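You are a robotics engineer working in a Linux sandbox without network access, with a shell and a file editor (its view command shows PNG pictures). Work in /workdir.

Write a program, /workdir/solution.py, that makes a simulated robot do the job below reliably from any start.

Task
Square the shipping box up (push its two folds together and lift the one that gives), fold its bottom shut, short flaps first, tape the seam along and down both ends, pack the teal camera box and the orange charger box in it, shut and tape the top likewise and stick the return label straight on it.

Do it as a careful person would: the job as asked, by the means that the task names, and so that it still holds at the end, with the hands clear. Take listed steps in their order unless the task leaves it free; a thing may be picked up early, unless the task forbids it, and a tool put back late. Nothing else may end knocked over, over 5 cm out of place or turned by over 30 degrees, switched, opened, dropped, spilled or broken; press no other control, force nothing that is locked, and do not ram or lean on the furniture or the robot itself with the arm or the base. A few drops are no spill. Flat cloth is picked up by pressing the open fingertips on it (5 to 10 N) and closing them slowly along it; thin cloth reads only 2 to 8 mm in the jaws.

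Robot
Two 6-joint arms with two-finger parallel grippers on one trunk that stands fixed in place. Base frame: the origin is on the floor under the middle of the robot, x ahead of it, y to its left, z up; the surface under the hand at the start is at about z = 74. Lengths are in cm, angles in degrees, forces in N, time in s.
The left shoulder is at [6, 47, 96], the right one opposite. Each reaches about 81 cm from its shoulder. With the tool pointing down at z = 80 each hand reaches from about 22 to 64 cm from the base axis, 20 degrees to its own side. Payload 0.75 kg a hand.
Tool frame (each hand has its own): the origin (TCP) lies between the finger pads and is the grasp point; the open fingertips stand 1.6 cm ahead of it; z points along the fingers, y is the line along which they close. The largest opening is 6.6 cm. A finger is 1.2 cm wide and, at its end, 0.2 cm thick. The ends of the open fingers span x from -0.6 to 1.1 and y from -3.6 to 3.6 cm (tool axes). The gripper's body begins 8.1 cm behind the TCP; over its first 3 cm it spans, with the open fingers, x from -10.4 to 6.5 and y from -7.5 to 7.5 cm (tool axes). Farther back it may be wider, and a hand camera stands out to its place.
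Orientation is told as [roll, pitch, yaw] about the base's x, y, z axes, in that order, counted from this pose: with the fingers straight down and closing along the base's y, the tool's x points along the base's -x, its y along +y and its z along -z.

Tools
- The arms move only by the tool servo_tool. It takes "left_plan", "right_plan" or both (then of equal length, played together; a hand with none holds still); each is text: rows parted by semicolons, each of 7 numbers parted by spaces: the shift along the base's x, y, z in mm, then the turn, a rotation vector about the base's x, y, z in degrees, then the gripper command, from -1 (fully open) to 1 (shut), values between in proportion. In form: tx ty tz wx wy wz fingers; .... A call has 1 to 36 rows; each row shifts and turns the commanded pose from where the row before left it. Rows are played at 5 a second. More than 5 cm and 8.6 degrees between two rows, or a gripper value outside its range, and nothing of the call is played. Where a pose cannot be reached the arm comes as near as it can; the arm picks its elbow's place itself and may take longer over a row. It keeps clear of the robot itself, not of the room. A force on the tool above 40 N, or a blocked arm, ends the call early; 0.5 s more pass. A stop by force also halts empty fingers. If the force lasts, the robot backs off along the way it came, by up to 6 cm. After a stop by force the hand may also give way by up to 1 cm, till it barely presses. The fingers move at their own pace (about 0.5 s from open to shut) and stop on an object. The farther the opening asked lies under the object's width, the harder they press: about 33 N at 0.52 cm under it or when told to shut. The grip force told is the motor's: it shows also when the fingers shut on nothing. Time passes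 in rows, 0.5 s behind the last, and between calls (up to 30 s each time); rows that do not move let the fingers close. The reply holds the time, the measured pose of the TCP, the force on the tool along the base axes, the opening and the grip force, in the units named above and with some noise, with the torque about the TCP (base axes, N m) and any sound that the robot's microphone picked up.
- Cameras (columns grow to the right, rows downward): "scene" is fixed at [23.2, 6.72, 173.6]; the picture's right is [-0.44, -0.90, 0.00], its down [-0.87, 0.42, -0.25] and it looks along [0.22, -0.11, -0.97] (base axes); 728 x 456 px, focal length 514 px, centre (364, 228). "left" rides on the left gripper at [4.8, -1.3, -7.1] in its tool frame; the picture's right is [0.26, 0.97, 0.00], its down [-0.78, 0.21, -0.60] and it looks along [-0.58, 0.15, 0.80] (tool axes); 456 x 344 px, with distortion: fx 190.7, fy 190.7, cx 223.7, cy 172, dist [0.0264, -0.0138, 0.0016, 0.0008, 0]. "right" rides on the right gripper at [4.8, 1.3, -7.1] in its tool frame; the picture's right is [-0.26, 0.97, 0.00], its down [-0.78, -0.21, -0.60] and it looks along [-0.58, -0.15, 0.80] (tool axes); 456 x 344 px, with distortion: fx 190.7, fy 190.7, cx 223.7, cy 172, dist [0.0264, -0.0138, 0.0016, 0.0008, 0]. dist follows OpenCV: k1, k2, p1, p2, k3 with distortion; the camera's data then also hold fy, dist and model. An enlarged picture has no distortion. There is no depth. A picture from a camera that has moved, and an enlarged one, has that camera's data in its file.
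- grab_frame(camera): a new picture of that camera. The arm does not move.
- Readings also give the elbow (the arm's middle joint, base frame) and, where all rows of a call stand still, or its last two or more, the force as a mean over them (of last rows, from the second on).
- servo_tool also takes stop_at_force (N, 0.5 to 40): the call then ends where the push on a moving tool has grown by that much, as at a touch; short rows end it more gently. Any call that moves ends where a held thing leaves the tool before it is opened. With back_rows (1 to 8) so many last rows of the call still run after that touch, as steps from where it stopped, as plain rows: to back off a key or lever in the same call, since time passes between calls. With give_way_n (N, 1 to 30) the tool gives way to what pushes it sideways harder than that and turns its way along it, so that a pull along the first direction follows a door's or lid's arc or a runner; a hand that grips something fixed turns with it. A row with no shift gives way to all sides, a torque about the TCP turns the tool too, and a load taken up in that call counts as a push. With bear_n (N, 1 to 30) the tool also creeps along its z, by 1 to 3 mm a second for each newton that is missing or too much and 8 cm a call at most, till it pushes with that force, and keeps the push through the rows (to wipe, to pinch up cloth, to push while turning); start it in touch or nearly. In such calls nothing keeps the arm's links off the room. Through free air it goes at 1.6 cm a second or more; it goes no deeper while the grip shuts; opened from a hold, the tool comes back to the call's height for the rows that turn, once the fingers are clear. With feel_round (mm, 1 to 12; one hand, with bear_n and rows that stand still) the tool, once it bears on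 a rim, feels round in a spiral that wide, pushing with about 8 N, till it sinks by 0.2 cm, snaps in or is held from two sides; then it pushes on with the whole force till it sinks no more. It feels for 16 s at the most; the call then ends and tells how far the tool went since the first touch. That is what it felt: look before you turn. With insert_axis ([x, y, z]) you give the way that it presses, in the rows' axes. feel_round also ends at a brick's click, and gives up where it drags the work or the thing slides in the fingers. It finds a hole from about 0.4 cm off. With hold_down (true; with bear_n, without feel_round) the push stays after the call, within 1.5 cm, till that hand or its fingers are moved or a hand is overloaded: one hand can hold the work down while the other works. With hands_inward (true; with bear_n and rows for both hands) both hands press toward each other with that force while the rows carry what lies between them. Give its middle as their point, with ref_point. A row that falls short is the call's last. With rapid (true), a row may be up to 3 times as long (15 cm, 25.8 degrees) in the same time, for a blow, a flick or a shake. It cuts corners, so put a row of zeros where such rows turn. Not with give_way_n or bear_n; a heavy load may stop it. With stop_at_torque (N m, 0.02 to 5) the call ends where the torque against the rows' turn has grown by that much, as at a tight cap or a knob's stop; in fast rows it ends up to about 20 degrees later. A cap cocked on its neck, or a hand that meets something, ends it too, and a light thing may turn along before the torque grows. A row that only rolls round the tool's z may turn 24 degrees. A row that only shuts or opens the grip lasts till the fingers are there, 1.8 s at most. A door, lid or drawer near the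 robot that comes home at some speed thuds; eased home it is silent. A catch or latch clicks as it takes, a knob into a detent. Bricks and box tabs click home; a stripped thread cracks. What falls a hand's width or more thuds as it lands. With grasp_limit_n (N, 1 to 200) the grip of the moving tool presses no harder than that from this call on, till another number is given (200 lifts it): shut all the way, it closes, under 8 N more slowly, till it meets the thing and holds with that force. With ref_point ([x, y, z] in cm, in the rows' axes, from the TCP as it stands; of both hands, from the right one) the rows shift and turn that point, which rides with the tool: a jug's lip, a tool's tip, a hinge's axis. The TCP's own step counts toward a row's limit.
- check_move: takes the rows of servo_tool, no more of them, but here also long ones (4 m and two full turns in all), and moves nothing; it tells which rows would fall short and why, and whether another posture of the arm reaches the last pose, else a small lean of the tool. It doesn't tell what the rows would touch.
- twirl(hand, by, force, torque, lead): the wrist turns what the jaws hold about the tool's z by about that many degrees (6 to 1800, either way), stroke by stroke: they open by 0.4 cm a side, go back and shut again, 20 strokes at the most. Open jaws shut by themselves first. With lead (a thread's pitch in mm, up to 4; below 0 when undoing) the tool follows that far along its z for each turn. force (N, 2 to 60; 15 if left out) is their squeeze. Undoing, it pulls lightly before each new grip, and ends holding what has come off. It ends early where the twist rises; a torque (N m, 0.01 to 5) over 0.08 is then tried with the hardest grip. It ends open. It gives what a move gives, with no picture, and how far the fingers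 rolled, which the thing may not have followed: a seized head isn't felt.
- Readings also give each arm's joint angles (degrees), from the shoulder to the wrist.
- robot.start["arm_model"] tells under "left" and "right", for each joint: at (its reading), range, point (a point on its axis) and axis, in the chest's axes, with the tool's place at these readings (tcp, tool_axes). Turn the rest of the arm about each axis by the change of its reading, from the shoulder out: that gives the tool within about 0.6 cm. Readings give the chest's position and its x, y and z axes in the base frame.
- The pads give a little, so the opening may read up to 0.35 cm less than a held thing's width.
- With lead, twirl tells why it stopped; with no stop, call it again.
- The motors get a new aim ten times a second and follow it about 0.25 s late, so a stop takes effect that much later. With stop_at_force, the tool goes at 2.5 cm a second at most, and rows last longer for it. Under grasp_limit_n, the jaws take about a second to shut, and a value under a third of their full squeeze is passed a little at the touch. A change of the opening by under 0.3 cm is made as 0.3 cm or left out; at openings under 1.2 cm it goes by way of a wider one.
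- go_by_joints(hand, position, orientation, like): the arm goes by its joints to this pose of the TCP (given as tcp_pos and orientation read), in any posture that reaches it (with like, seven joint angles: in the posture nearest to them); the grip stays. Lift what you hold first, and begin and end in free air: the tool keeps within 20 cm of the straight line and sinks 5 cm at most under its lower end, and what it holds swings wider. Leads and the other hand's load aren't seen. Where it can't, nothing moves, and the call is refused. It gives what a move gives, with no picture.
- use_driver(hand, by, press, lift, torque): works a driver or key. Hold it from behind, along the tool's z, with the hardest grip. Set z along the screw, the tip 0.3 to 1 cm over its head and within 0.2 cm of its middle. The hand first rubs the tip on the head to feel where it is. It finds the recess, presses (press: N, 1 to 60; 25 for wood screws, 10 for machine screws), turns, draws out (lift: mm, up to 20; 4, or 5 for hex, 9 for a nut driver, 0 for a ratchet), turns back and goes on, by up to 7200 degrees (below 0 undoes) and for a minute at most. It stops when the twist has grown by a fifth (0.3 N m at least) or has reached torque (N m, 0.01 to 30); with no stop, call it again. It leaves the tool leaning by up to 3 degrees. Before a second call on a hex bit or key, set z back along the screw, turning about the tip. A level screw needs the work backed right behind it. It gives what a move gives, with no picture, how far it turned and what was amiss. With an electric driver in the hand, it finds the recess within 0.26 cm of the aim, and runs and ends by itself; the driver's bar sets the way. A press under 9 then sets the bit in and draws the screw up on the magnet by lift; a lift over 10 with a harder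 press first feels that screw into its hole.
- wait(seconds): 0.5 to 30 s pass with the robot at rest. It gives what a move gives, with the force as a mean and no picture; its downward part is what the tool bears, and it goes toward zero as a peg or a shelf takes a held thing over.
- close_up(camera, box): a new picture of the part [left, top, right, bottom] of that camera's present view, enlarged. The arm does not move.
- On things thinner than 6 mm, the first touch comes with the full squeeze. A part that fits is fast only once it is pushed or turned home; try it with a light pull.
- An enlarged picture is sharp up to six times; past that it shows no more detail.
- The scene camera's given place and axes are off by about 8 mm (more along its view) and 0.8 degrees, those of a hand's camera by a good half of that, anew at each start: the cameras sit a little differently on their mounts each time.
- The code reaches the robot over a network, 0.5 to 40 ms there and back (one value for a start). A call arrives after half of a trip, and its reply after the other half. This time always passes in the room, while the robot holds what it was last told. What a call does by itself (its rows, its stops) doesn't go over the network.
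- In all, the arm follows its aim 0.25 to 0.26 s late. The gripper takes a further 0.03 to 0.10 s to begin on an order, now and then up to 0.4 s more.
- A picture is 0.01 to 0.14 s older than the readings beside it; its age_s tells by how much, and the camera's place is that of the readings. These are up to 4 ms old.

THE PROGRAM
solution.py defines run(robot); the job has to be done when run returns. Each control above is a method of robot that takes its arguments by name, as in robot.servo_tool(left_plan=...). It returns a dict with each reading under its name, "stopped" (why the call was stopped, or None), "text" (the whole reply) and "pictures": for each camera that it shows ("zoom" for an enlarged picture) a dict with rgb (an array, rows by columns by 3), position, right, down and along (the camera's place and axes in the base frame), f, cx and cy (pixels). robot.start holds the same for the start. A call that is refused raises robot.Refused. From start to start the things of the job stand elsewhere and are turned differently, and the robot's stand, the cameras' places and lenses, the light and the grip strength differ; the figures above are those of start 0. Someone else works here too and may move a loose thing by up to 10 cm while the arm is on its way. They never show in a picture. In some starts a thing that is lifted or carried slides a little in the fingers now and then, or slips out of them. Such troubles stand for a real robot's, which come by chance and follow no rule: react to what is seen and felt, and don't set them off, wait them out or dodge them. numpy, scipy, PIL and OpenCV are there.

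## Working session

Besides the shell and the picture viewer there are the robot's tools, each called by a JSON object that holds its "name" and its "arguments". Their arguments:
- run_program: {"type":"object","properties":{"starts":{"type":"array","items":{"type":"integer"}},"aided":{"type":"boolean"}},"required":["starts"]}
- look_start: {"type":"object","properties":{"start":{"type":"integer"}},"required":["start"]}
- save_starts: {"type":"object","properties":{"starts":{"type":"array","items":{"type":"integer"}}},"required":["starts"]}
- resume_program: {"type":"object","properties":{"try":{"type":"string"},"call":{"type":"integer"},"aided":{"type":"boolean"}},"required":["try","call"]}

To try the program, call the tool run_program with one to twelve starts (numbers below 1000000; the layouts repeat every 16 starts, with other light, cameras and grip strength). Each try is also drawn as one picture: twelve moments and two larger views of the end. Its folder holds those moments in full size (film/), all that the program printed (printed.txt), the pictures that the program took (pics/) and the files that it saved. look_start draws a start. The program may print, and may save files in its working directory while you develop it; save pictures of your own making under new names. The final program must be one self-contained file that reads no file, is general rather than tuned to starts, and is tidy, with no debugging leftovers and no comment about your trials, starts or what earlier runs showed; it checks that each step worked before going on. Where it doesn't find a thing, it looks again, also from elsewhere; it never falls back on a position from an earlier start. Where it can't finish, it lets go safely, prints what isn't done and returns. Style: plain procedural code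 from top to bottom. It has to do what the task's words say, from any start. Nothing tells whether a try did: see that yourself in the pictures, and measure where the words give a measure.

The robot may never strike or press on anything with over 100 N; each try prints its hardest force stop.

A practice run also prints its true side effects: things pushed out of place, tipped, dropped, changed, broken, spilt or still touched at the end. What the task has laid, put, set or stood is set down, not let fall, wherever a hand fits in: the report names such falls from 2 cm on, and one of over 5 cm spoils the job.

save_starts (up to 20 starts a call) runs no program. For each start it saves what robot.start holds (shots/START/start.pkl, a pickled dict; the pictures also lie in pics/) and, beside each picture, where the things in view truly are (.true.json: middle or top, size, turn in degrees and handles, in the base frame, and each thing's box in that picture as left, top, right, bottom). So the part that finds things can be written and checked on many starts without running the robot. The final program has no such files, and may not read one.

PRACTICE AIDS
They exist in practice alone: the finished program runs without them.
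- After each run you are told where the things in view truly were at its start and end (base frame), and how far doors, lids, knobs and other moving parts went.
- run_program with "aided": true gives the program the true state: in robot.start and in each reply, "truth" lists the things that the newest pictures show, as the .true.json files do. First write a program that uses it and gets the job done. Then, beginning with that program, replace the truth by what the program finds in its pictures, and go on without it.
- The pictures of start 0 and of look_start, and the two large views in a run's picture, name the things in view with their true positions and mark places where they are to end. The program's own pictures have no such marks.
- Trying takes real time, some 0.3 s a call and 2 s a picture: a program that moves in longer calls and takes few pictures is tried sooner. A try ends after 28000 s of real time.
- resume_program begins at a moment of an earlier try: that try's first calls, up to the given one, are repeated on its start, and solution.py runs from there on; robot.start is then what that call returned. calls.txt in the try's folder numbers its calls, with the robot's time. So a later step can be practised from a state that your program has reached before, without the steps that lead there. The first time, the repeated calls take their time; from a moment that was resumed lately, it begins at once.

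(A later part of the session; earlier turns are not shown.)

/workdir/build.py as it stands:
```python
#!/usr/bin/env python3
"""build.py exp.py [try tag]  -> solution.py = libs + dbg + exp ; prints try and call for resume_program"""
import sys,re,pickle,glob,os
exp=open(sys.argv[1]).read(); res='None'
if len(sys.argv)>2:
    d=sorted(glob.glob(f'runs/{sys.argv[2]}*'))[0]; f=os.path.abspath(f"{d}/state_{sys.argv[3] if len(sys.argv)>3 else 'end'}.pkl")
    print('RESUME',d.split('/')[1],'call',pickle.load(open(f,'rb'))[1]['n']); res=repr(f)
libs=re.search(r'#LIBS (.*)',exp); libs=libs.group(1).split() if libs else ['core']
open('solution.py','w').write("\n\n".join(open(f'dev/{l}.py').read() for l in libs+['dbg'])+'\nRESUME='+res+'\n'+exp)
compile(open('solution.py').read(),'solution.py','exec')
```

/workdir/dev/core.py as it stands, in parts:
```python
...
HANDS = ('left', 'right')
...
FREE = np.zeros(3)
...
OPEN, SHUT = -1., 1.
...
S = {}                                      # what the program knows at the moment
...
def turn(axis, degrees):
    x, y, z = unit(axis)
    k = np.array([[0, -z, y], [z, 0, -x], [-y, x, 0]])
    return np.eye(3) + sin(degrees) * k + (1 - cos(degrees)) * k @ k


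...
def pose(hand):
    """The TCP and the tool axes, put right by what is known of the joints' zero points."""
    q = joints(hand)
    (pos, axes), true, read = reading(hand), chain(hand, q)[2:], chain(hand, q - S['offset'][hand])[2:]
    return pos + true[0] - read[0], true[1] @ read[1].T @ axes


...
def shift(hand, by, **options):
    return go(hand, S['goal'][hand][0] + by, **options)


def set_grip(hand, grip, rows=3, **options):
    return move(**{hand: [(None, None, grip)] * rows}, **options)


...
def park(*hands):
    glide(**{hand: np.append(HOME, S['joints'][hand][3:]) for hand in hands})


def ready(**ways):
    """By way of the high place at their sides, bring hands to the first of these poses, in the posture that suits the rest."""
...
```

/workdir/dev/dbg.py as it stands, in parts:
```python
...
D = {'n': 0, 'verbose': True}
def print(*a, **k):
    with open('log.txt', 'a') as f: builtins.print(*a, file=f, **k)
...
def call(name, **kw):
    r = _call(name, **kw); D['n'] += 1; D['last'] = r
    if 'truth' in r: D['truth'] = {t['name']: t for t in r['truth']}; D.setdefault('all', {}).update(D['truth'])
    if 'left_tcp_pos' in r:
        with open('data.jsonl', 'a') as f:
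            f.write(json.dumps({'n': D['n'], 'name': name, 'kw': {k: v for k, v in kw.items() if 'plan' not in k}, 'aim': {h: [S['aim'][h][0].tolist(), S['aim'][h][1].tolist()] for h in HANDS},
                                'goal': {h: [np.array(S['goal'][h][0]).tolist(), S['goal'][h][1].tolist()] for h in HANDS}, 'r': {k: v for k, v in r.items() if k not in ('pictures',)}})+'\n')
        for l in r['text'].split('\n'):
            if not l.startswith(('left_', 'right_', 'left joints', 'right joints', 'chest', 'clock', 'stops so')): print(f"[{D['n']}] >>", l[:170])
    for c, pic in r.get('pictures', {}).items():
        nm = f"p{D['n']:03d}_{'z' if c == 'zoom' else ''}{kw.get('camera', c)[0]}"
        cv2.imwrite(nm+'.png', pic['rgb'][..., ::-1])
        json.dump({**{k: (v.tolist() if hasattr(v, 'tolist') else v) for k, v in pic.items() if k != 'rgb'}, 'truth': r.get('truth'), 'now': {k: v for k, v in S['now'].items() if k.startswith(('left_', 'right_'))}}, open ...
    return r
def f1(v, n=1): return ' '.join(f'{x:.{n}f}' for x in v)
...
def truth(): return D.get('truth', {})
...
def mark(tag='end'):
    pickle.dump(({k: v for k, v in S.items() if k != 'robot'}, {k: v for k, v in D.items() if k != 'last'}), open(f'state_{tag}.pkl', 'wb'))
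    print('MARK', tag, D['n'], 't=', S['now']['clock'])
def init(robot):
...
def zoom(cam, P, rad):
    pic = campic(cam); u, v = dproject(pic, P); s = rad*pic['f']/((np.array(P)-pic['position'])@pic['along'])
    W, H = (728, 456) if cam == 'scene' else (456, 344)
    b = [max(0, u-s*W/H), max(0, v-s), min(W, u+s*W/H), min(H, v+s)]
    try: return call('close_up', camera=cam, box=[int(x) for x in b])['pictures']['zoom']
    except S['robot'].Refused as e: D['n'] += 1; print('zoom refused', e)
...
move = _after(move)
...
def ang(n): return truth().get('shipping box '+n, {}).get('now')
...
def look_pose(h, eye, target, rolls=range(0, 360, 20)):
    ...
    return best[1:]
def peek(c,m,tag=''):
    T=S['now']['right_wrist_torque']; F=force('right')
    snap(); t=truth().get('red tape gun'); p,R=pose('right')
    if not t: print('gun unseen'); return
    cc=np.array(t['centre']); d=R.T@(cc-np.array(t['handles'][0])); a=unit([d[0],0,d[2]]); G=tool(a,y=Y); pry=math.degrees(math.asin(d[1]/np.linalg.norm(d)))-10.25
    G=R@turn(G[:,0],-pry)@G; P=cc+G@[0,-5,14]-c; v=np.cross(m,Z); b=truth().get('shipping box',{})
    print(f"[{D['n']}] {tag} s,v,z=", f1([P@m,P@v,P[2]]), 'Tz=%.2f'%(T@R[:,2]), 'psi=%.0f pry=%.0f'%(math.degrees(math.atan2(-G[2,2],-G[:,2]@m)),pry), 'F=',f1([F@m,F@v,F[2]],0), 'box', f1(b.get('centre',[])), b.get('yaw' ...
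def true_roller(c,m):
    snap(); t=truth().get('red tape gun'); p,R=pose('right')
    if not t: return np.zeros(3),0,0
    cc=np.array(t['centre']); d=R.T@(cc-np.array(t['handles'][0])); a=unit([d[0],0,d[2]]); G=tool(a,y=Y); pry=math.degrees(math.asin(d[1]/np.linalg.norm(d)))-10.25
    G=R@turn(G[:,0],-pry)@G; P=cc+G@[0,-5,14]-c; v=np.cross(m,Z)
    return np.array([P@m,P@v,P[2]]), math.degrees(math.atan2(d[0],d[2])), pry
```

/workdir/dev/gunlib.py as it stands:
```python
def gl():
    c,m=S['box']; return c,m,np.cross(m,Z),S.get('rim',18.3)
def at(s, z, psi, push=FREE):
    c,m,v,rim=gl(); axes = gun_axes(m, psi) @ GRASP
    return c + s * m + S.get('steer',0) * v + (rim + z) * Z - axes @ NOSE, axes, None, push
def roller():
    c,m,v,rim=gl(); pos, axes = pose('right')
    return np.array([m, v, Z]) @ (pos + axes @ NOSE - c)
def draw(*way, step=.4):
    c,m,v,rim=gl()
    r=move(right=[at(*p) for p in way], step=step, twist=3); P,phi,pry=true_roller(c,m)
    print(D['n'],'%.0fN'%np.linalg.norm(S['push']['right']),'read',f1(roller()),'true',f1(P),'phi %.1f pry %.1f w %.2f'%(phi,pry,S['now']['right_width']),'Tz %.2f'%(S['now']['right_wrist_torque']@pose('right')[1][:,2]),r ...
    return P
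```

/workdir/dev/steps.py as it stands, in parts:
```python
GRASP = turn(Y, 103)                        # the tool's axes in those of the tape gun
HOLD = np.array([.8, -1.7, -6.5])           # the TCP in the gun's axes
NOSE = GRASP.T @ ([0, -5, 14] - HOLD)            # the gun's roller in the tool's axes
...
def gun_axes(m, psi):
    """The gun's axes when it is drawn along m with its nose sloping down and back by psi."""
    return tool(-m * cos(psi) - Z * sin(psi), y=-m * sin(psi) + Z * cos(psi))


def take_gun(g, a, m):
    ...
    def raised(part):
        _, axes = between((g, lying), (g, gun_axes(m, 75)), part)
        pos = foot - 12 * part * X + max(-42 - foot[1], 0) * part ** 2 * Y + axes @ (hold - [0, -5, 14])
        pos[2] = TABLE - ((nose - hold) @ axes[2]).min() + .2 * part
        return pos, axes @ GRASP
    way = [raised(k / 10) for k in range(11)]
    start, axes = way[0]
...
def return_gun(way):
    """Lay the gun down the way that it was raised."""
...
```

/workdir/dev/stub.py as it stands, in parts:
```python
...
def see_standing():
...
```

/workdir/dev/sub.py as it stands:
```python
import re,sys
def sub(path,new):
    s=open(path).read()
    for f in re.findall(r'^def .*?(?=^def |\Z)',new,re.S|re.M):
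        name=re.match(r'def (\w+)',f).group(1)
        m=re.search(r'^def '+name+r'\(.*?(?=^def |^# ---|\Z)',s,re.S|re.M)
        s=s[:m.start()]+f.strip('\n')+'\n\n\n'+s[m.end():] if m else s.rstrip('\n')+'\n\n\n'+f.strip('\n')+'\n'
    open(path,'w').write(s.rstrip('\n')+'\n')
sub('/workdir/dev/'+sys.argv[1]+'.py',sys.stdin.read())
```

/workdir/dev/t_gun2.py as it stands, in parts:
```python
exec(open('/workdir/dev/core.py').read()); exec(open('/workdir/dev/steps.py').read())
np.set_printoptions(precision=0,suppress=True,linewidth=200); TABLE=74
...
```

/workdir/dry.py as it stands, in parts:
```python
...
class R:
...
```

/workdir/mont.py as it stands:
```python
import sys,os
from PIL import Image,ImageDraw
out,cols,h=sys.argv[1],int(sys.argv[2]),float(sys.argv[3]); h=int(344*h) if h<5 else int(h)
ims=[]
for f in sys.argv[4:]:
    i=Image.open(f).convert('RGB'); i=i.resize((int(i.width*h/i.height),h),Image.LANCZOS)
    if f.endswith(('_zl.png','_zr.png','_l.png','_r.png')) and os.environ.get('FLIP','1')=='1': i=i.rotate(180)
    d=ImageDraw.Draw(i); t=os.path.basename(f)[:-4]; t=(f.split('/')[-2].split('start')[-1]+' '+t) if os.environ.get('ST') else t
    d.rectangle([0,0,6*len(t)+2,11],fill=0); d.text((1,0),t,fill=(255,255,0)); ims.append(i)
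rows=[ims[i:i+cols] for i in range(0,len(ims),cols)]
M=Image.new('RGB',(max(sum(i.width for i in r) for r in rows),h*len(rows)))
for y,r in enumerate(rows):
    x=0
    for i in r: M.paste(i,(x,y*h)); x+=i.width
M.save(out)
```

```bash
cd /workdir && ./l 076 170
```

```text
== 076_start3
206 tap read -11.9 -1.4 10.1 true -12.4 -0.1 9.7 phi -100.5 pry 0.2 w 2.18 
209 tap read -11.8 -1.2 11.0 true -12.8 0.0 10.7 phi -100.9 pry 1.5 w 2.17 
212 tap read -11.7 -1.1 11.9 true -12.5 0.2 11.5 phi -100.5 pry 0.6 w 2.17 
215 tap read -11.8 -1.1 12.5 true -12.6 0.2 12.2 phi -100.4 pry 1.1 w 2.17 
218 tap read -11.7 -1.2 13.2 true -12.7 0.2 12.8 phi -100.3 pry 1.2 w 2.17 
221 tap read -11.7 -1.1 14.0 true -12.7 0.2 13.6 phi -100.4 pry 1.4 w 2.17 
224 tap read -11.7 -1.3 14.8 true -12.5 -0.0 14.3 phi -100.9 pry 0.6 w 2.17 
MARK caught 224 t= 370.7
226 7N read -11.6 -1.2 15.1 true -12.5 0.2 14.6 phi -100.6 pry 1.2 w 2.17 Tz -0.72 
228 7N read -11.6 -1.2 15.7 true -12.5 0.2 15.2 phi -100.5 pry 1.3 w 2.17 Tz -0.67 
230 7N read -11.5 -1.2 16.2 true -12.5 0.2 15.7 phi -100.4 pry 1.3 w 2.17 Tz -0.64 
232 7N read -11.5 -1.3 16.7 true -12.6 0.2 16.2 phi -100.3 pry 1.3 w 2.18 Tz -0.72 
234 7N read -11.5 -1.2 17.3 true -12.6 0.2 16.8 phi -100.3 pry 1.3 w 2.18 Tz -0.67 
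236 7N read -11.5 -1.3 17.8 true -12.6 0.0 17.3 phi -100.8 pry 1.4 w 2.18 Tz -0.66 
238 7N read -11.5 -1.2 18.3 true -12.5 0.3 17.7 phi -100.5 pry 1.3 w 2.18 Tz -0.65 
MARK corner 238 t= 377.6
```

```bash
cd /workdir && cat >> dev/gunlib.py <<'E'
def look_far():
    c,m,v,rim=gl()
    r=move(right=[(None,None,None,FREE),(S['goal']['right'][0]-2.5*m,),(S['goal']['right'][0]-2.5*m-8*v,)],step=1); print('away',r.get('heard'))
    return_gun(S['way'])
    w=[look_pose('right',c-22*m-8*v+(rim+4)*Z,c-11.3*m+(rim-4)*Z)]; ready(right=w); set_grip('right',OPEN); zoom('right',c-11.3*m+(rim-4)*Z,7)
E
cat > dev/e40.py <<'E'
#LIBS core stub steps gunlib
def exp(robot):
    init(robot); look_far()
E
python3 build.py dev/e40.py 076 corner
```

```text
RESUME 076_start3 call 238
```

{"name": "resume_program", "arguments": {"try": "076_start3", "call": 238, "aided": true}}

```text
start 3: the program ran to its end; ended at 412 s after 14 calls; force stops 0; side effects: parcel back bottom is still touched; parcel front bottom is still touched; picture: runs/077_start3/film.png
truly, at the start (base frame, cm): shipping box middle [41.5, 0.0, 74.2], turned -70.0 degrees; teal camera box middle [47.2, 26.9, 76.1], turned -158.0 degrees; shipping box inside top [37.3, -1.5, 82.3], turned -70.0 degrees; orange charger box middle [33.0, 24.6, 75.7], turned 14.0 degrees; return label middle [61.4, 30.5, 81.5], turned -112.0 degrees; shipping box left bottom flap middle [32.3, -0.1, 74.8], turned to 0.0 degrees (shut 90.0, open 0.0); shipping box front bottom flap middle [32.9, -3.1, 74.2], turned to 0.0 degrees (shut 90.0, open 0.0); shipping box left wall middle [40.5, 2.8, 74.8], turned to 2.0 degrees (shut 90.0, open 0.0); shipping box back bottom flap middle [38.3, -18.2, 75.1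], turned to 0.0 degrees (shut 90.0, open 0.0); shipping box back wall middle [46.9, -15.1, 75.1], turned to 178.0 degrees (shut 90.0, open 0.0); shipping box left top flap middle [48.7, 5.8, 74.8], turned to 0.0 degrees (shut 90.0, open 0.0); shipping box front top flap middle [50.1, 3.0, 74.2], turned to 0.0 degrees (shut 90.0, open 0.0); shipping box back top flap middle [55.5, -12.0, 75.1], turned to 0.0 degrees (shut 90.0, open 0.0); label feeder middle [63.8, 29.5, 77.7], turned -112.0 degrees
truly, at the end (base frame, cm): shipping box middle [41.6, -18.5, 87.1], turned -11.0 degrees; teal camera box middle [47.1, 27.0, 76.1], turned -159.0 degrees; shipping box inside top [43.2, -10.5, 91.6], turned -11.0 degrees; orange charger box middle [33.0, 24.6, 75.7], turned 14.0 degrees; return label middle [61.4, 30.5, 81.5], turned -112.0 degrees; shipping box left bottom flap middle [36.0, -9.0, 91.4], turned to 95.0 degrees (shut 90.0, open 0.0); shipping box back bottom flap middle [43.6, -6.4, 92.4], turned to 87.7 degrees (shut 90.0, open 0.0); shipping box front bottom flap middle [42.4, -14.6, 92.1], turned to 90.6 degrees (shut 90.0, open 0.0); shipping box right wall middle [54.0, -12.6, 87.1], turned to 91.6 degrees (shut 90.0, open 0.0); shipping box left wall middle [32.0, -8.3, 87.1], turned to 91.6 degrees (shut 90.0, open 0.0); shipping box right bottom flap middle [50.0, -12.0, 91.2], turned to 98.2 degrees (shut 90.0, open 0.0); shipping box back wall middle [44.4, -2.4, 87.1], turned to 88.4 degrees (shut 90.0, open 0.0); shipping box right top flap middle [54.0, -12.6, 78.4], turned to 0.0 degrees (shut 90.0, open 0.0); shipping box left top flap middle [32.0, -8.2, 78.4], turned to 0.0 degrees (shut 90.0, open 0.0); shipping box back top flap middle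 [44.4, -2.3, 78.0], turned to -0.2 degrees (shut 90.0, open 0.0); shipping box leaflet middle [77.7, -13.2, 87.3], turned -90.0 degrees
truly, parts that move: shipping box left bottom flap turns from 90 (shut) to 0 (open) degrees: 0 at the start, 0 to 95 on the way, 95 at the end; shipping box front bottom flap turns from 90 (shut) to 0 (open) degrees: 0 at the start, 0 to 90.6 on the way, 90.6 at the end; shipping box left wall turns from 90 (shut) to 0 (open) degrees: 2 at the start, 2 to 91.7 on the way, 91.6 at the end; shipping box back bottom flap turns from 90 (shut) to 0 (open) degrees: 0 at the start, 0 to 87.7 on the way, 87.7 at the end; shipping box back wall turns from 90 (shut) to 0 (open) degrees: 178 at the start, 88.3 to 178 on the way, 88.4 at the end; shipping box left top flap turns from 90 (shut) to 0 (open) degrees: 0 at the start, 0 to 0 on the way, 0 at the end; shipping box front top flap turns from 90 (shut) to 0 (open) degrees: 0 at the start, 0 to 0 on the way, 0 at the end; shipping box back top flap turns from 90 (shut) to 0 (open) degrees: 0 at the start, -0.3 to 0 on the way, -0.2 at the end
```

```bash
cd /workdir && python3 build.py dev/e40.py 074 corner
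```

```text
RESUME 074_start3 call 221
```

{"name": "resume_program", "arguments": {"try": "074_start3", "call": 221, "aided": true}}

```text
start 3: the program ran to its end; ended at 401 s after 14 calls; force stops 0; side effects: parcel back bottom is still touched; parcel front bottom is still touched; picture: runs/078_start3/film.png
truly, at the start (base frame, cm): shipping box middle [41.5, 0.0, 74.2], turned -70.0 degrees; teal camera box middle [47.2, 26.9, 76.1], turned -158.0 degrees; shipping box inside top [37.3, -1.5, 82.3], turned -70.0 degrees; orange charger box middle [33.0, 24.6, 75.7], turned 14.0 degrees; return label middle [61.4, 30.5, 81.5], turned -112.0 degrees; shipping box left bottom flap middle [32.3, -0.1, 74.8], turned to 0.0 degrees (shut 90.0, open 0.0); shipping box front bottom flap middle [32.9, -3.1, 74.2], turned to 0.0 degrees (shut 90.0, open 0.0); shipping box left wall middle [40.5, 2.8, 74.8], turned to 2.0 degrees (shut 90.0, open 0.0); shipping box back bottom flap middle [38.3, -18.2, 75.1], turned to 0.0 degrees (shut 90.0, open 0.0); shipping box back wall middle [46.9, -15.1, 75.1], turned to 178.0 degrees (shut 90.0, open 0.0); shipping box left top flap middle [48.7, 5.8, 74.8], turned to 0.0 degrees (shut 90.0, open 0.0); shipping box front top flap middle [50.1, 3.0, 74.2], turned to 0.0 degrees (shut 90.0, open 0.0); shipping box back top flap middle [55.5, -12.0, 75.1], turned to 0.0 degrees (shut 90.0, open 0.0); label feeder middle [63.8, 29.5, 77.7], turned -112.0 degrees
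truly, at the end (base frame, cm): shipping box middle [41.7, -18.5, 87.1], turned -11.0 degrees; teal camera box middle [47.1, 27.0, 76.1], turned -159.0 degrees; shipping box inside top [43.2, -10.5, 91.6], turned -11.0 degrees; orange charger box middle [33.0, 24.6, 75.7], turned 14.0 degrees; return label middle [61.4, 30.5, 81.5], turned -112.0 degrees; shipping box left bottom flap middle [36.0, -9.0, 91.4], turned to 95.0 degrees (shut 90.0, open 0.0); shipping box back bottom flap middle [43.6, -6.4, 92.4], turned to 87.7 degrees (shut 90.0, open 0.0); shipping box front bottom flap middle [42.4, -14.6, 92.1], turned to 90.6 degrees (shut 90.0, open 0.0); shipping box right wall middle [54.0, -12.6, 87.1], turned to 91.6 degrees (shut 90.0, open 0.0); shipping box left wall middle [32.0, -8.3, 87.1], turned to 91.6 degrees (shut 90.0, open 0.0); shipping box right bottom flap middle [50.0, -12.0, 91.2], turned to 98.2 degrees (shut 90.0, open 0.0); shipping box back wall middle [44.4, -2.4, 87.1], turned to 88.4 degrees (shut 90.0, open 0.0); shipping box right top flap middle [54.0, -12.6, 78.4], turned to 0.0 degrees (shut 90.0, open 0.0); shipping box left top flap middle [32.1, -8.2, 78.4], turned to 0.0 degrees (shut 90.0, open 0.0); shipping box back top flap middle [44.4, -2.3, 78.0], turned to -0.2 degrees (shut 90.0, open 0.0); shipping box leaflet middle [77.7, -13.2, 87.3], turned -90.0 degrees
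truly, parts that move: shipping box left bottom flap turns from 90 (shut) to 0 (open) degrees: 0 at the start, 0 to 95 on the way, 95 at the end; shipping box front bottom flap turns from 90 (shut) to 0 (open) degrees: 0 at the start, 0 to 90.6 on the way, 90.6 at the end; shipping box left wall turns from 90 (shut) to 0 (open) degrees: 2 at the start, 2 to 91.7 on the way, 91.6 at the end; shipping box back bottom flap turns from 90 (shut) to 0 (open) degrees: 0 at the start, 0 to 87.7 on the way, 87.7 at the end; shipping box back wall turns from 90 (shut) to 0 (open) degrees: 178 at the start, 88.3 to 178 on the way, 88.4 at the end; shipping box left top flap turns from 90 (shut) to 0 (open) degrees: 0 at the start, 0 to 0 on the way, 0 at the end; shipping box front top flap turns from 90 (shut) to 0 (open) degrees: 0 at the start, 0 to 0 on the way, 0 at the end; shipping box back top flap turns from 90 (shut) to 0 (open) degrees: 0 at the start, -0.2 to 0 on the way, -0.2 at the end
```

```bash
cd /workdir && ./l 077 170; ./l 078 170; python3 mont.py pics/m.png 2 1 runs/077*/p*_zr.png runs/078*/p*_zr.png
```

```text
== 077_start3
away None
[243] gun phi=-103 pry=-1 h=2.4 0.3 -0.1 roller=64.6 -45.5 76.9 w=2.18 F=3 -1 7
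== 078_start3
[222] >> heard: snap
away snap
[226] gun phi=-103 pry=-0 h=2.3 0.3 -0.1 roller=64.9 -45.5 77.0 w=2.17 F=1 -1 4
```

View /workdir/pics/m.png

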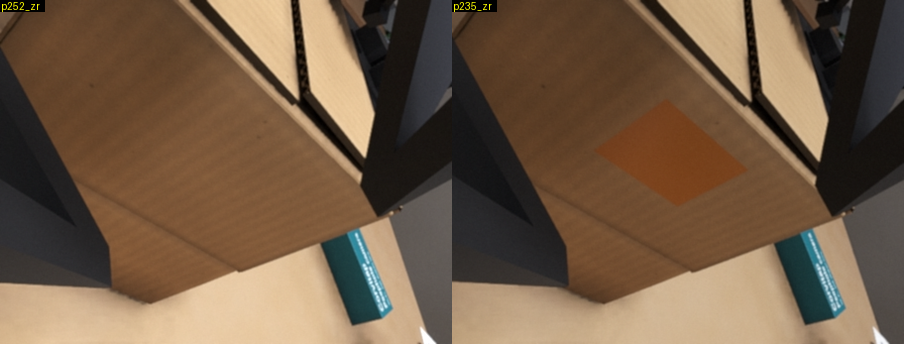

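```bash
cd /workdir && cat > dev/e39.py <<'E'
#LIBS core stub steps gunlib
def exp(robot):
    init(robot); c,m,v,rim=gl(); S['steer']=-1.1
    draw((-13.2,-7,80),(-12.65,-7,80,5*m))
    draw((-12.65,-4,80,6*m))
    for k,f in enumerate((7,8,9,10,11,12,13,14,15,16)):
        draw((-12.65,-4,80,f*m))
        if 'rip' in str(S['now'].get('heard')): break
    mark('caught')
    for z in np.arange(-3.5,1.3,.5): draw((-12.65,z,80,f*m))
    mark('corner')
E
python3 build.py dev/e39.py 073 beside
```

```text
RESUME 073_start3 call 203
```

{"name": "resume_program", "arguments": {"try": "073_start3", "call": 203, "aided": true}}

```text
start 3: the program ran to its end; ended at 374 s after 32 calls; force stops 0; side effects: parcel back bottom is still touched; parcel front bottom is still touched; tape gun is still touched; picture: runs/079_start3/film.png
truly, at the start (base frame, cm): shipping box middle [41.5, 0.0, 74.2], turned -70.0 degrees; teal camera box middle [47.2, 26.9, 76.1], turned -158.0 degrees; shipping box inside top [37.3, -1.5, 82.3], turned -70.0 degrees; orange charger box middle [33.0, 24.6, 75.7], turned 14.0 degrees; return label middle [61.4, 30.5, 81.5], turned -112.0 degrees; shipping box left bottom flap middle [32.3, -0.1, 74.8], turned to 0.0 degrees (shut 90.0, open 0.0); shipping box front bottom flap middle [32.9, -3.1, 74.2], turned to 0.0 degrees (shut 90.0, open 0.0); shipping box left wall middle [40.5, 2.8, 74.8], turned to 2.0 degrees (shut 90.0, open 0.0); shipping box back bottom flap middle [38.3, -18.2, 75.1], turned to 0.0 degrees (shut 90.0, open 0.0); shipping box back wall middle [46.9, -15.1, 75.1], turned to 178.0 degrees (shut 90.0, open 0.0); shipping box left top flap middle [48.7, 5.8, 74.8], turned to 0.0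 degrees (shut 90.0, open 0.0); shipping box front top flap middle [50.1, 3.0, 74.2], turned to 0.0 degrees (shut 90.0, open 0.0); shipping box back top flap middle [55.5, -12.0, 75.1], turned to 0.0 degrees (shut 90.0, open 0.0); label feeder middle [63.8, 29.5, 77.7], turned -112.0 degrees
truly, at the end (base frame, cm): shipping box middle [41.6, -18.5, 87.1], turned -11.0 degrees; teal camera box middle [47.1, 27.0, 76.1], turned -159.0 degrees; shipping box inside top [43.2, -10.5, 91.6], turned -11.0 degrees; orange charger box middle [33.0, 24.6, 75.7], turned 14.0 degrees; return label middle [61.4, 30.5, 81.5], turned -112.0 degrees; shipping box left bottom flap middle [36.0, -9.0, 91.4], turned to 95.0 degrees (shut 90.0, open 0.0); shipping box back bottom flap middle [43.6, -6.4, 92.4], turned to 87.7 degrees (shut 90.0, open 0.0); shipping box front bottom flap middle [42.4, -14.6, 92.1], turned to 90.6 degrees (shut 90.0, open 0.0); shipping box left wall middle [32.0, -8.3, 87.1], turned to 91.7 degrees (shut 90.0, open 0.0); red tape gun middle [57.6, -12.9, 107.6], turned 7.0 degrees; shipping box back wall middle [44.4, -2.4, 87.1], turned to 88.3 degrees (shut 90.0, open 0.0); shipping box right bottom flap middle [50.0, -12.0, 91.2], turned to 98.2 degrees (shut 90.0, open 0.0); shipping box left top flap middle [32.0, -8.2, 78.4], turned to 0.0 degrees (shut 90.0, open 0.0); shipping box back top flap middle [44.4, -2.3, 78.0], turned to -0.2 degrees (shut 90.0, open 0.0); shipping box leaflet middle [77.7, -13.2, 87.3], turned -90.0 degrees
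truly, parts that move: shipping box left bottom flap turns from 90 (shut) to 0 (open) degrees: 0 at the start, 0 to 95 on the way, 95 at the end; shipping box front bottom flap turns from 90 (shut) to 0 (open) degrees: 0 at the start, 0 to 90.6 on the way, 90.6 at the end; shipping box left wall turns from 90 (shut) to 0 (open) degrees: 2 at the start, 2 to 91.7 on the way, 91.7 at the end; shipping box back bottom flap turns from 90 (shut) to 0 (open) degrees: 0 at the start, 0 to 87.7 on the way, 87.7 at the end; shipping box back wall turns from 90 (shut) to 0 (open) degrees: 178 at the start, 88.3 to 178 on the way, 88.3 at the end; shipping box left top flap turns from 90 (shut) to 0 (open) degrees: 0 at the start, 0 to 0 on the way, 0 at the end; shipping box front top flap turns from 90 (shut) to 0 (open) degrees: 0 at the start, 0 to 0 on the way, 0 at the end; shipping box back top flap turns from 90 (shut) to 0 (open) degrees: 0 at the start, -0.2 to 0 on the way, -0.2 at the end
```

```bash
cd /workdir && ./l 079 170
```

```text
== 079_start3
205 5N read -11.8 -1.4 11.1 true -12.7 -0.3 10.7 phi -101.2 pry 1.0 w 2.17 Tz -0.48 
207 6N read -11.8 -1.2 14.2 true -12.7 0.1 13.8 phi -100.5 pry 1.1 w 2.17 Tz -0.51 
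209 7N read -11.7 -1.2 14.2 true -12.7 0.1 13.8 phi -100.5 pry 1.3 w 2.18 Tz -0.62 
211 8N read -11.4 -1.2 14.3 true -12.7 0.1 13.8 phi -100.5 pry 1.8 w 2.19 Tz -0.73 
213 9N read -11.2 -1.2 14.3 true -12.7 -0.1 13.9 phi -101.1 pry 2.6 w 2.20 Tz -0.79 
[214] >> heard: rip
215 10N read -10.7 -1.2 14.4 true -12.6 -0.0 13.9 phi -101.2 pry 3.4 w 2.23 Tz -0.74 rip
MARK caught 215 t= 363.7
217 10N read -10.6 -1.1 14.5 true -12.7 0.2 14.0 phi -100.6 pry 4.2 w 2.23 Tz -0.79 
[218] >> heard: rip
219 10N read -10.5 -1.1 15.0 true -12.5 0.3 14.5 phi -100.7 pry 4.2 w 2.24 Tz -0.84 rip
221 10N read -10.5 -1.0 15.6 true -12.6 0.3 15.1 phi -100.5 pry 4.4 w 2.24 Tz -0.82 
223 10N read -10.4 -1.0 16.1 true -12.6 0.4 15.5 phi -100.7 pry 4.4 w 2.24 Tz -0.82 
225 10N read -10.4 -1.0 16.6 true -12.6 0.5 16.1 phi -100.6 pry 4.6 w 2.25 Tz -0.78 
[226] >> heard: rip
227 10N read -10.4 -1.0 17.2 true -12.5 0.4 16.7 phi -100.6 pry 4.4 w 2.25 Tz -0.79 rip
229 10N read -10.4 -1.0 17.8 true -12.6 0.4 17.3 phi -100.6 pry 4.7 w 2.25 Tz -0.70 
231 10N read -10.4 -0.9 18.2 true -12.6 0.4 17.7 phi -100.8 pry 4.6 w 2.25 Tz -0.77 
233 10N read -10.2 -0.8 19.1 true -12.3 0.7 18.7 phi -100.4 pry 4.8 w 2.25 Tz -0.68 
[234] >> heard: rip
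235 10N read -9.7 -0.6 19.6 true -11.9 0.8 19.0 phi -100.7 pry 4.6 w 2.25 Tz -0.57 rip
MARK corner 235 t= 373.7
```

```bash
cd /workdir && python3 - <<'E'
import re
s=open('dev/steps.py').read()
s=s.replace("""GRASP = turn(Y, 103)                        # the tool's axes in those of the tape gun""","""TAKE, GRASP = turn(Y, 103), turn(Y, 101)    # the tool's axes in those of the tape gun: as it lies, as it hangs""")
s=s.replace("return pos, axes @ GRASP\n    way","return pos, axes @ TAKE\n    way")
open('dev/steps.py','w').write(s)
E
python3 dev/sub.py steps <<'E'
def tape_seam(c, m, rim):
    """Draw the gun up the far wall, along the seam and down the near wall, and cut the tape there."""
    v, aim, steer = np.cross(m, Z), 0., 0.

    def at(s, z, psi, push=FREE):
        axes = gun_axes(m, psi) @ GRASP
        return c + s * m + steer * v + (rim + z) * Z - axes @ NOSE, axes, None, push

    def roller():
        pos, axes = pose('right')
        return np.array([m, v, Z]) @ (pos + axes @ NOSE - c - rim * Z)

    def draw(*way, step=.4):
        nonlocal steer
        reply = move(right=[at(*place) for place in way], step=step, twist=3)
        steer = np.clip(steer + .5 * (aim - roller()[1]), aim - 2, aim + 2); peek(c, m, '%.0fN read %s' % (np.linalg.norm(S['push']['right']), f1(roller())))
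        return str(reply.get('heard'))

    def pried():
        return S['now']['right_width'] - width
    pos, axes = at(-14.8, -6, 80)[:2]
    move(right=[(pos - 14 * v, axes), (pos,)], step=1.5, twist=4); mark('beside')
    width = S['now']['right_width']
    for aim in (0, -1.3, 1.3, 0):
        steer, sounds = aim, ''
        draw((-14, -6, 80))
        draw((-13.2, -6, 80), (-12.65, -6, 80, 5 * m))
        for push in np.arange(7, 16, 1.5):
            sounds += draw((-12.65, -6, 80, push * m))
            if 'rip' in sounds or pried() > .1:
                break
        for z in (-4.5, -3):
            sounds += draw((-12.65, z, 80, (push + 1) * m))
        if 'rip' in sounds:
            break
        draw((-12.65, -3, 80), (-14.3, -3, 80))
    for z in (-1.2, .4):
        draw((-12.65, z, 80, (push + 1) * m))
    draw((-12.65, .4, 80, 3 * m))
    edge = roller()[0] + 1.3
    for inward in (1, 2, 3):
        draw((edge - 1.3, 2.4, 80, m), (edge + inward, 2.4, 80), (edge + inward, 1.3, 80), (edge + inward, 1.3, 80, -5 * Z))
        if roller()[2] > .3:
            break
    draw((edge + inward, 1.3, 80, -9 * Z), (edge + 5, 1.3, 78, -9 * Z))
    held = S['goal']['left'][0]
    move(left=[(None, None, None, FREE), (held + 1.5 * Z,), (held + 1.5 * Z + 6.5 * v,), (held + 6.5 * v,), (None, None, None, -8 * Z)], step=.7); mark('aside')
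    for s, psi in ((-2, 68), (2, 57), (6, 46), (9, 37)):
        draw((s, 1.3, psi, -8 * Z), step=.5)
    level = roller()[2]; mark('top')
    for s in np.arange(9.6, 15.7, .6):
        draw((s, 1.3, 37, -7 * Z))
        if roller()[2] < level - .8:
            break
    draw((14, -.9, 37), (12.65, -.9, 37, -3 * m))
    for push in np.arange(4.5, 10, 1.2):
        draw((12.65, -.9, 37, -push * m))
        if pried() > .04:
            break
    for z in (-2.4, -4, -5.6):
        draw((12.65, z, 37, -push * m))
    mark('down')
    for psi in range(42, 73, 5):
        if 'snap' in draw((12.65, -5.6, psi, -push * m)):
            break
    move(right=[at(14.5, -5.6, psi), at(14.5, 5, 62)], step=1.)
E
python3 - <<'E'
s=open('/workdir/dev/dbg.py').read()
a=s.index('def peek('); b=s.index('def true_roller')
s=s[:a]+'''def peek(c,m,tag=''):
    T=S['now']['right_wrist_torque']; P,phi,pry=true_roller(c,m); b=truth().get('shipping box',{}); R=pose('right')[1]
    psi=math.degrees(math.atan2(R[:,1]@-m,R[2,1]))-pry
    print(f"[{D['n']}] {tag} true", f1(P), 'Tz=%.2f psi=%.0f phi=%.1f pry=%.0f w=%.2f'%(T@R[:,2],psi,phi,pry,S['now']['right_width']), f1(b.get('centre',[])[:2]), ang('front bottom flap') or ang('front top flap'), S['now'].get('heard') or '')
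'''+s[b:]
s=s.replace("'clock', 'stops so')","'clock', 'stops so', 'heard: rip')")
open('/workdir/dev/dbg.py','w').write(s)
E
cat > dev/e35.py <<'E'
#LIBS core stub steps
def exp(robot):
    init(robot); c,m=S['box']; v=np.cross(m,Z); S['load']['right']=(5.5,GRASP.T@-HOLD,NOSE)
    tape_seam(c, m, 18.3); mark('taped')
    return_gun(S['way'])
    move(left=[(None,None,None,FREE),(S['goal']['left'][0]+4*Z+4*v,)]); park(*HANDS); print(see_standing()); mark('done')
    zoom('scene',c+11*m+14*Z,12)
    w=[look_pose('right',c-22*m-8*v+22*Z,c-11.3*m+14*Z)]; ready(right=w); set_grip('right',OPEN); zoom('right',c-11.3*m+14*Z,7)
E
python3 build.py dev/e35.py 072 gun;  python3 dry.py 3 | grep -e '!!' -e File -e Error
```

```text
RESUME 072_start3 call 196
```

{"name": "resume_program", "arguments": {"try": "072_start3", "call": 196, "aided": true}}

```text
start 3: the program ran to its end; ended at 451 s after 79 calls; force stops 0; side effects: none; picture: runs/080_start3/film.png
truly, at the start (base frame, cm): shipping box middle [41.5, 0.0, 74.2], turned -70.0 degrees; teal camera box middle [47.2, 26.9, 76.1], turned -158.0 degrees; shipping box inside top [37.3, -1.5, 82.3], turned -70.0 degrees; orange charger box middle [33.0, 24.6, 75.7], turned 14.0 degrees; return label middle [61.4, 30.5, 81.5], turned -112.0 degrees; shipping box left bottom flap middle [32.3, -0.1, 74.8], turned to 0.0 degrees (shut 90.0, open 0.0); shipping box front bottom flap middle [32.9, -3.1, 74.2], turned to 0.0 degrees (shut 90.0, open 0.0); shipping box left wall middle [40.5, 2.8, 74.8], turned to 2.0 degrees (shut 90.0, open 0.0); shipping box back bottom flap middle [38.3, -18.2, 75.1], turned to 0.0 degrees (shut 90.0, open 0.0); shipping box back wall middle [46.9, -15.1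, 75.1], turned to 178.0 degrees (shut 90.0, open 0.0); shipping box left top flap middle [48.7, 5.8, 74.8], turned to 0.0 degrees (shut 90.0, open 0.0); shipping box front top flap middle [50.1, 3.0, 74.2], turned to 0.0 degrees (shut 90.0, open 0.0); shipping box back top flap middle [55.5, -12.0, 75.1], turned to 0.0 degrees (shut 90.0, open 0.0); label feeder middle [63.8, 29.5, 77.7], turned -112.0 degrees
truly, at the end (base frame, cm): shipping box middle [41.7, -18.1, 87.1], turned -11.0 degrees; teal camera box middle [47.1, 27.0, 76.1], turned -159.0 degrees; shipping box inside top [43.3, -10.1, 91.6], turned -11.0 degrees; orange charger box middle [33.0, 24.6, 75.7], turned 14.0 degrees; return label middle [61.4, 30.5, 81.5], turned -112.0 degrees; shipping box right wall middle [54.1, -12.2, 87.1], turned to 91.6 degrees (shut 90.0, open 0.0); shipping box right bottom flap middle [50.0, -11.6, 91.7], turned to 91.9 degrees (shut 90.0, open 0.0); shipping box right top flap middle [54.0, -12.3, 78.4], turned to 0.0 degrees (shut 90.0, open 0.0); shipping box front bottom flap middle [42.5, -14.2, 92.2], turned to 90.3 degrees (shut 90.0, open 0.0); shipping box back bottom flap middle [43.7, -6.0, 92.2], turned to 90.5 degrees (shut 90.0, open 0.0); shipping box leaflet middle [77.7, -13.2, 87.3], turned -90.0 degrees; shipping box back wall middle [44.5, -2.0, 87.1], turned to 88.4 degrees (shut 90.0, open 0.0); shipping box front top flap middle [41.7, -18.0, 78.0], turned to 2.1 degrees (shut 90.0, open 0.0); shipping box left bottom flap middle [36.1, -8.6, 91.5], turned to 95.0 degrees (shut 90.0, open 0.0); shipping box back top flap middle [44.4, -2.1, 78.0], turned to 1.7 degrees (shut 90.0, open 0.0); shipping box left wall middle [32.1, -7.9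, 87.1], turned to 91.6 degrees (shut 90.0, open 0.0)
truly, parts that move: shipping box left bottom flap turns from 90 (shut) to 0 (open) degrees: 0 at the start, 0 to 95 on the way, 95 at the end; shipping box front bottom flap turns from 90 (shut) to 0 (open) degrees: 0 at the start, 0 to 90.6 on the way, 90.3 at the end; shipping box left wall turns from 90 (shut) to 0 (open) degrees: 2 at the start, 2 to 91.7 on the way, 91.6 at the end; shipping box back bottom flap turns from 90 (shut) to 0 (open) degrees: 0 at the start, 0 to 90.5 on the way, 90.5 at the end; shipping box back wall turns from 90 (shut) to 0 (open) degrees: 178 at the start, 88.3 to 178 on the way, 88.4 at the end; shipping box left top flap turns from 90 (shut) to 0 (open) degrees: 0 at the start, 0 to 0 on the way, 0 at the end; shipping box front top flap turns from 90 (shut) to 0 (open) degrees: 0 at the start, 0 to 8.9 on the way, 2.1 at the end; shipping box back top flap turns from 90 (shut) to 0 (open) degrees: 0 at the start, -0.2 to 1.7 on the way, 1.7 at the end
```

```bash
cd /workdir && ./l 080 170; ./m 080 2 1 'p*_z*'
```

```text
== 080_start3
MARK beside 197 t= 354.5
[199] 0N read -13.9 -0.1 -6.1 true -14.2 0.3 11.9 Tz=0.11 psi=81 phi=-100.8 pry=-1 w=2.17 41.7 -18.5 90.6 
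[201] 5N read -11.9 -0.1 -6.1 true -12.6 0.4 11.8 Tz=-0.44 psi=81 phi=-101.0 pry=0 w=2.17 41.7 -18.5 90.6 
[203] 7N read -11.6 -0.1 -6.0 true -12.5 0.8 11.9 Tz=-0.68 psi=82 phi=-100.0 pry=1 w=2.18 41.7 -18.5 90.6 
[205] 8N read -11.2 0.1 -5.9 true -12.6 0.7 11.9 Tz=-0.84 psi=81 phi=-100.6 pry=2 w=2.20 41.7 -18.5 90.6 
[207] 10N read -10.3 0.2 -6.1 true -12.6 0.8 11.8 Tz=-0.88 psi=80 phi=-100.6 pry=5 w=2.25 41.7 -18.5 90.6 
[209] 11N read -9.7 0.1 -6.0 true -12.7 1.0 11.7 Tz=-0.81 psi=80 phi=-100.1 pry=7 w=2.30 41.7 -18.5 90.6 
[211] 13N read -9.2 0.2 -4.8 true -12.6 1.1 12.8 Tz=-0.87 psi=80 phi=-100.3 pry=8 w=2.33 41.7 -18.5 90.6 
[213] 13N read -9.1 0.2 -3.4 true -12.5 1.2 14.2 Tz=-0.88 psi=80 phi=-99.8 pry=8 w=2.33 41.6 -18.5 90.6 rip
[215] 13N read -9.1 0.2 -1.4 true -12.5 1.2 16.2 Tz=-0.83 psi=80 phi=-100.0 pry=8 w=2.34 41.6 -18.5 90.6 rip
[217] 13N read -9.1 0.3 0.2 true -12.5 1.4 17.8 Tz=-0.85 psi=79 phi=-99.8 pry=8 w=2.34 41.6 -18.5 90.6 rip
[219] 3N read -11.7 -0.3 0.4 true -12.4 1.3 18.0 Tz=-0.04 psi=81 phi=-98.0 pry=1 w=2.18 41.6 -18.5 90.6 
[221] 5N read -9.6 -0.3 2.0 true -10.3 1.3 19.7 Tz=0.03 psi=79 phi=-98.0 pry=1 w=2.17 41.7 -18.3 90.6 rip
[223] 9N read -6.2 -0.4 2.0 true -6.9 1.1 19.6 Tz=-0.28 psi=76 phi=-98.3 pry=0 w=2.17 41.7 -18.3 90.6 rip, rip
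MARK aside 224 t= 379.5
[226] 8N read -2.6 -0.2 1.9 true -3.5 1.2 19.7 Tz=-0.42 psi=66 phi=-98.9 pry=0 w=2.17 41.7 -18.1 90.6 rip, rip
[228] 8N read 1.6 -0.1 1.7 true 0.5 0.8 19.7 Tz=-0.51 psi=55 phi=-100.2 pry=1 w=2.17 41.7 -18.1 90.5 rip, rip
[230] 8N read 5.8 -0.1 1.6 true 4.6 0.7 19.6 Tz=-0.52 psi=45 phi=-100.5 pry=1 w=2.17 41.8 -17.9 90.5 rip, rip
[232] 8N read 9.0 -0.2 1.4 true 7.7 0.5 19.7 Tz=-0.73 psi=36 phi=-100.9 pry=1 w=2.18 41.8 -17.9 90.5 rip, rip
MARK top 232 t= 393.6
[234] 7N read 9.6 -0.1 1.5 true 8.4 0.7 19.6 Tz=-0.55 psi=37 phi=-100.2 pry=1 w=2.18 41.8 -17.9 90.5 
[236] 7N read 10.3 -0.1 1.4 true 8.9 0.8 19.7 Tz=-0.56 psi=36 phi=-100.2 pry=1 w=2.18 41.8 -17.9 90.5 
[238] 7N read 10.8 0.1 1.5 true 9.4 0.9 19.7 Tz=-0.55 psi=36 phi=-100.3 pry=1 w=2.18 41.8 -17.9 90.5 rip
[240] 7N read 11.4 0.0 1.4 true 10.0 0.7 19.7 Tz=-0.54 psi=36 phi=-101.0 pry=1 w=2.18 41.8 -17.9 90.5 
[242] 7N read 12.0 0.1 1.5 true 10.7 0.9 19.7 Tz=-0.55 psi=36 phi=-100.5 pry=1 w=2.18 41.8 -17.9 90.5 
[244] 7N read 14.0 -0.2 0.1 true 13.2 0.6 17.6 Tz=0.22 psi=43 phi=-100.4 pry=-1 w=2.18 41.8 -17.9 90.5 
[246] 3N read 12.9 0.5 0.2 true 12.6 1.1 17.3 Tz=0.66 psi=40 phi=-101.1 pry=-3 w=2.21 41.8 -17.9 90.5 
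[248] 4N read 12.6 0.2 -0.1 true 12.6 0.7 16.7 Tz=0.74 psi=40 phi=-101.3 pry=-4 w=2.23 41.8 -17.9 90.5 
[250] 4N read 12.5 -0.0 -1.4 true 12.7 0.5 15.3 Tz=0.75 psi=41 phi=-101.4 pry=-5 w=2.24 41.8 -17.9 90.4 
[252] 4N read 12.5 0.0 -2.9 true 12.7 0.5 13.7 Tz=0.78 psi=41 phi=-101.4 pry=-5 w=2.24 41.8 -17.9 90.4 
[254] 4N read 12.3 -0.0 -4.6 true 12.8 0.5 11.8 Tz=0.75 psi=42 phi=-101.4 pry=-5 w=2.25 41.8 -17.9 90.4 
MARK down 254 t= 407.5
[256] 4N read 12.1 0.0 -4.8 true 12.6 0.4 11.8 Tz=0.65 psi=46 phi=-101.7 pry=-5 w=2.25 41.8 -17.8 90.4 
[257] >> heard: snap
[258] 4N read 12.0 0.0 -4.5 true 12.8 0.7 12.0 Tz=0.49 psi=50 phi=-101.0 pry=-6 w=2.25 41.8 -17.8 90.4 snap
MARK taped 259 t= 414.6
[263] gun phi=-103 pry=-0 h=2.2 0.2 -0.1 roller=64.9 -45.4 76.9 w=2.18 F=1 0 6
[268] T c=41.7 -18.1 87.1 yaw=-11 tilt=90 bF=90 bK=90 bL=95 bR=92 tF=2 wK=88 wL=92
(array([ 43.1 , -10.05,  74.  ]), array([-0.98,  0.19, -0.  ]), array([ 0.19,  0.98, -0.  ]))
MARK done 268 t= 437.8
```

View /workdir/pics/m.png

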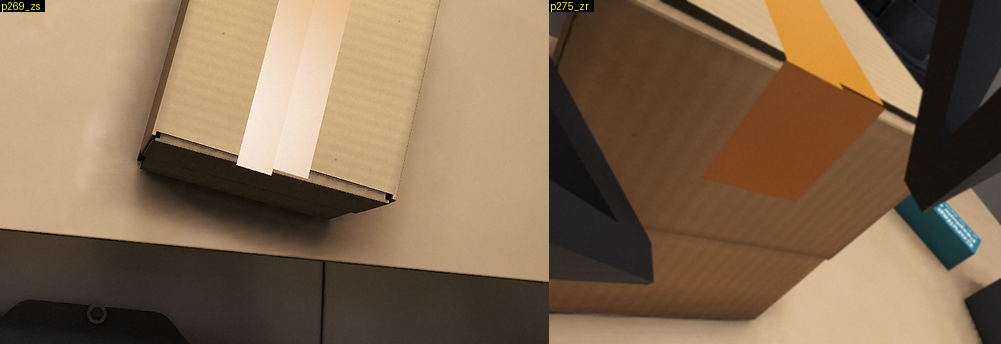

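```bash
cd /workdir && sed -n '54,82p' runs/067_start3/log.txt | cut -c1-160; ls runs/067_start3 | grep png | tail -12 | tr '\n' ' '; ls runs/067_start3/*.py runs/067_start3/ | head -20
```

```text
[216] >> heard: rip, rip, rip, rip
[217]  s,v,z= 6.2 0.8 19.6 Tz=-0.65 psi=41 pry=6 F= -6 6 -1 box 41.8 -17.9 87.1 -11.0 90.5 90.5
MARK top 217 t= 389.3
8.5 8.8 0.5
[219] >> heard: rip
9.0 9.2 0.5
9.5 9.8 0.5
10.0 10.3 0.5
10.5 10.7 0.5
[223] >> heard: rip
11.0 11.3 0.5
11.5 11.7 0.5
12.0 12.3 0.5
12.5 12.9 0.5
13.0 15.0 -0.9
[228] dropped s,v,z= 15.9 0.2 15.7 Tz=0.23 psi=53 pry=-3 F= -4 3 -4 box 41.8 -17.8 87.1 -11.0 90.4 90.5
MARK dropped 228 t= 397.5
[229] >> heard: rip
[230]  s,v,z= 12.7 0.9 17.7 Tz=0.48 psi=41 pry=-3 F= 3 -6 -1 box 41.8 -17.8 87.1 -11.0 90.4 90.5
[232]  s,v,z= 12.7 1.1 15.6 Tz=0.49 psi=41 pry=-3 F= -0 1 2 box 41.8 -17.8 87.1 -11.0 90.4 90.5
[234]  s,v,z= 12.7 1.1 13.4 Tz=0.52 psi=41 pry=-3 F= 0 2 3 box 41.8 -17.8 87.1 -11.0 90.4 90.5
MARK down 234 t= 403.7
[236]  s,v,z= 12.8 1.0 12.9 Tz=0.57 psi=46 pry=-4 F= 2 1 -15 box 41.8 -17.8 87.1 -11.0 90.3 90.5
[237] >> heard: snap
[238]  s,v,z= 12.7 1.0 13.1 Tz=0.52 psi=50 pry=-3 F= 2 3 -14 box 41.8 -17.7 87.1 -11.0 90.3 90.5
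[240]  s,v,z= 17.4 1.2 22.3 Tz=0.24 psi=65 pry=-3 F= -1 4 -12 box 41.8 -17.7 87.1 -11.0 90.3 90.5
MARK taped 242 t= 410.1
p212_s.png p215_s.png p217_s.png p228_s.png p230_s.png p232_s.png p234_s.png p236_s.png p238_s.png p240_s.png p241_zs.png p242_l.png runs/067_start3/solution.py

runs/067_start3/:
calls.txt
data.jsonl
film
film.png
log.txt
p139_s.json
p139_s.png
p147_s.json
p147_s.png
p149_s.json
p149_s.png
p151_s.json
p151_s.png
p159_s.json
p159_s.png
p161_s.json
p161_s.png
```

```bash
cd /workdir && python3 mont.py pics/m.png 2 1 runs/067_start3/p241_zs.png runs/067_start3/p242_l.png
```

```text
(no output)
```

View /workdir/pics/m.png

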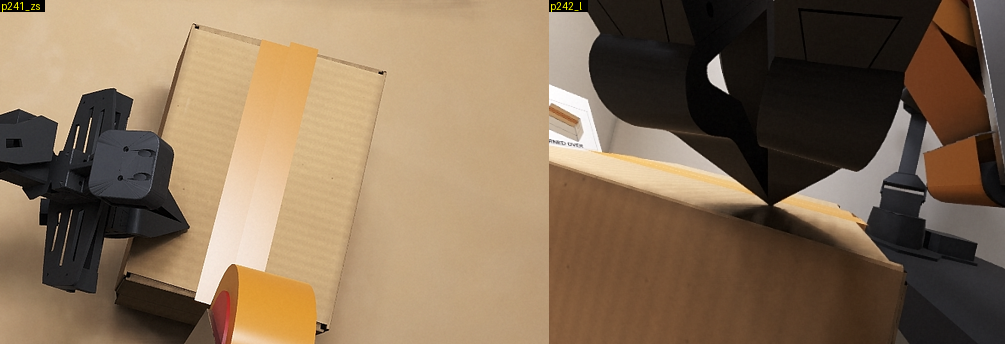

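```bash
cd /workdir && cat > dev/e39.py <<'E'
#LIBS core stub steps gunlib
def exp(robot):
    init(robot); c,m,v,rim=gl(); S['steer']=-.3; P=26
    draw((9.5,1.3,P,-7*Z))
    for s in np.arange(10.2,15.7,.6):
        draw((s, 1.3, P, -7 * Z))
        if roller()[2] < 18.8: break
    draw((14, -.9, P), (12.65, -.9, P, -3 * m)); mark('wall')
    for push in np.arange(4.5, 13, 1.2):
        draw((12.65, -1.2, P, -push * m))
        if S['now']['right_width'] > 2.33 or 'rip' in str(S['now'].get('heard')): break
    for z in (-2,-2.8,-3.6,-4.4):
        draw((12.65, z, P, -push * m))
    mark('down')
    for psi in range(P+6, 73, 5):
        draw((12.65, -4.4, psi, -push * m))
        if 'snap' in str(S['now'].get('heard')): break
    move(right=[at(14.5, -4.4, psi), at(14.5, 5, 62)], step=1.); shift('right',-14*v)
    zoom('scene',c+11*m+14*Z,12)
E
python3 build.py dev/e39.py 080 top;  python3 dry.py 3 | grep -e '!!' -e File -e Error
```

```text
RESUME 080_start3 call 232
```

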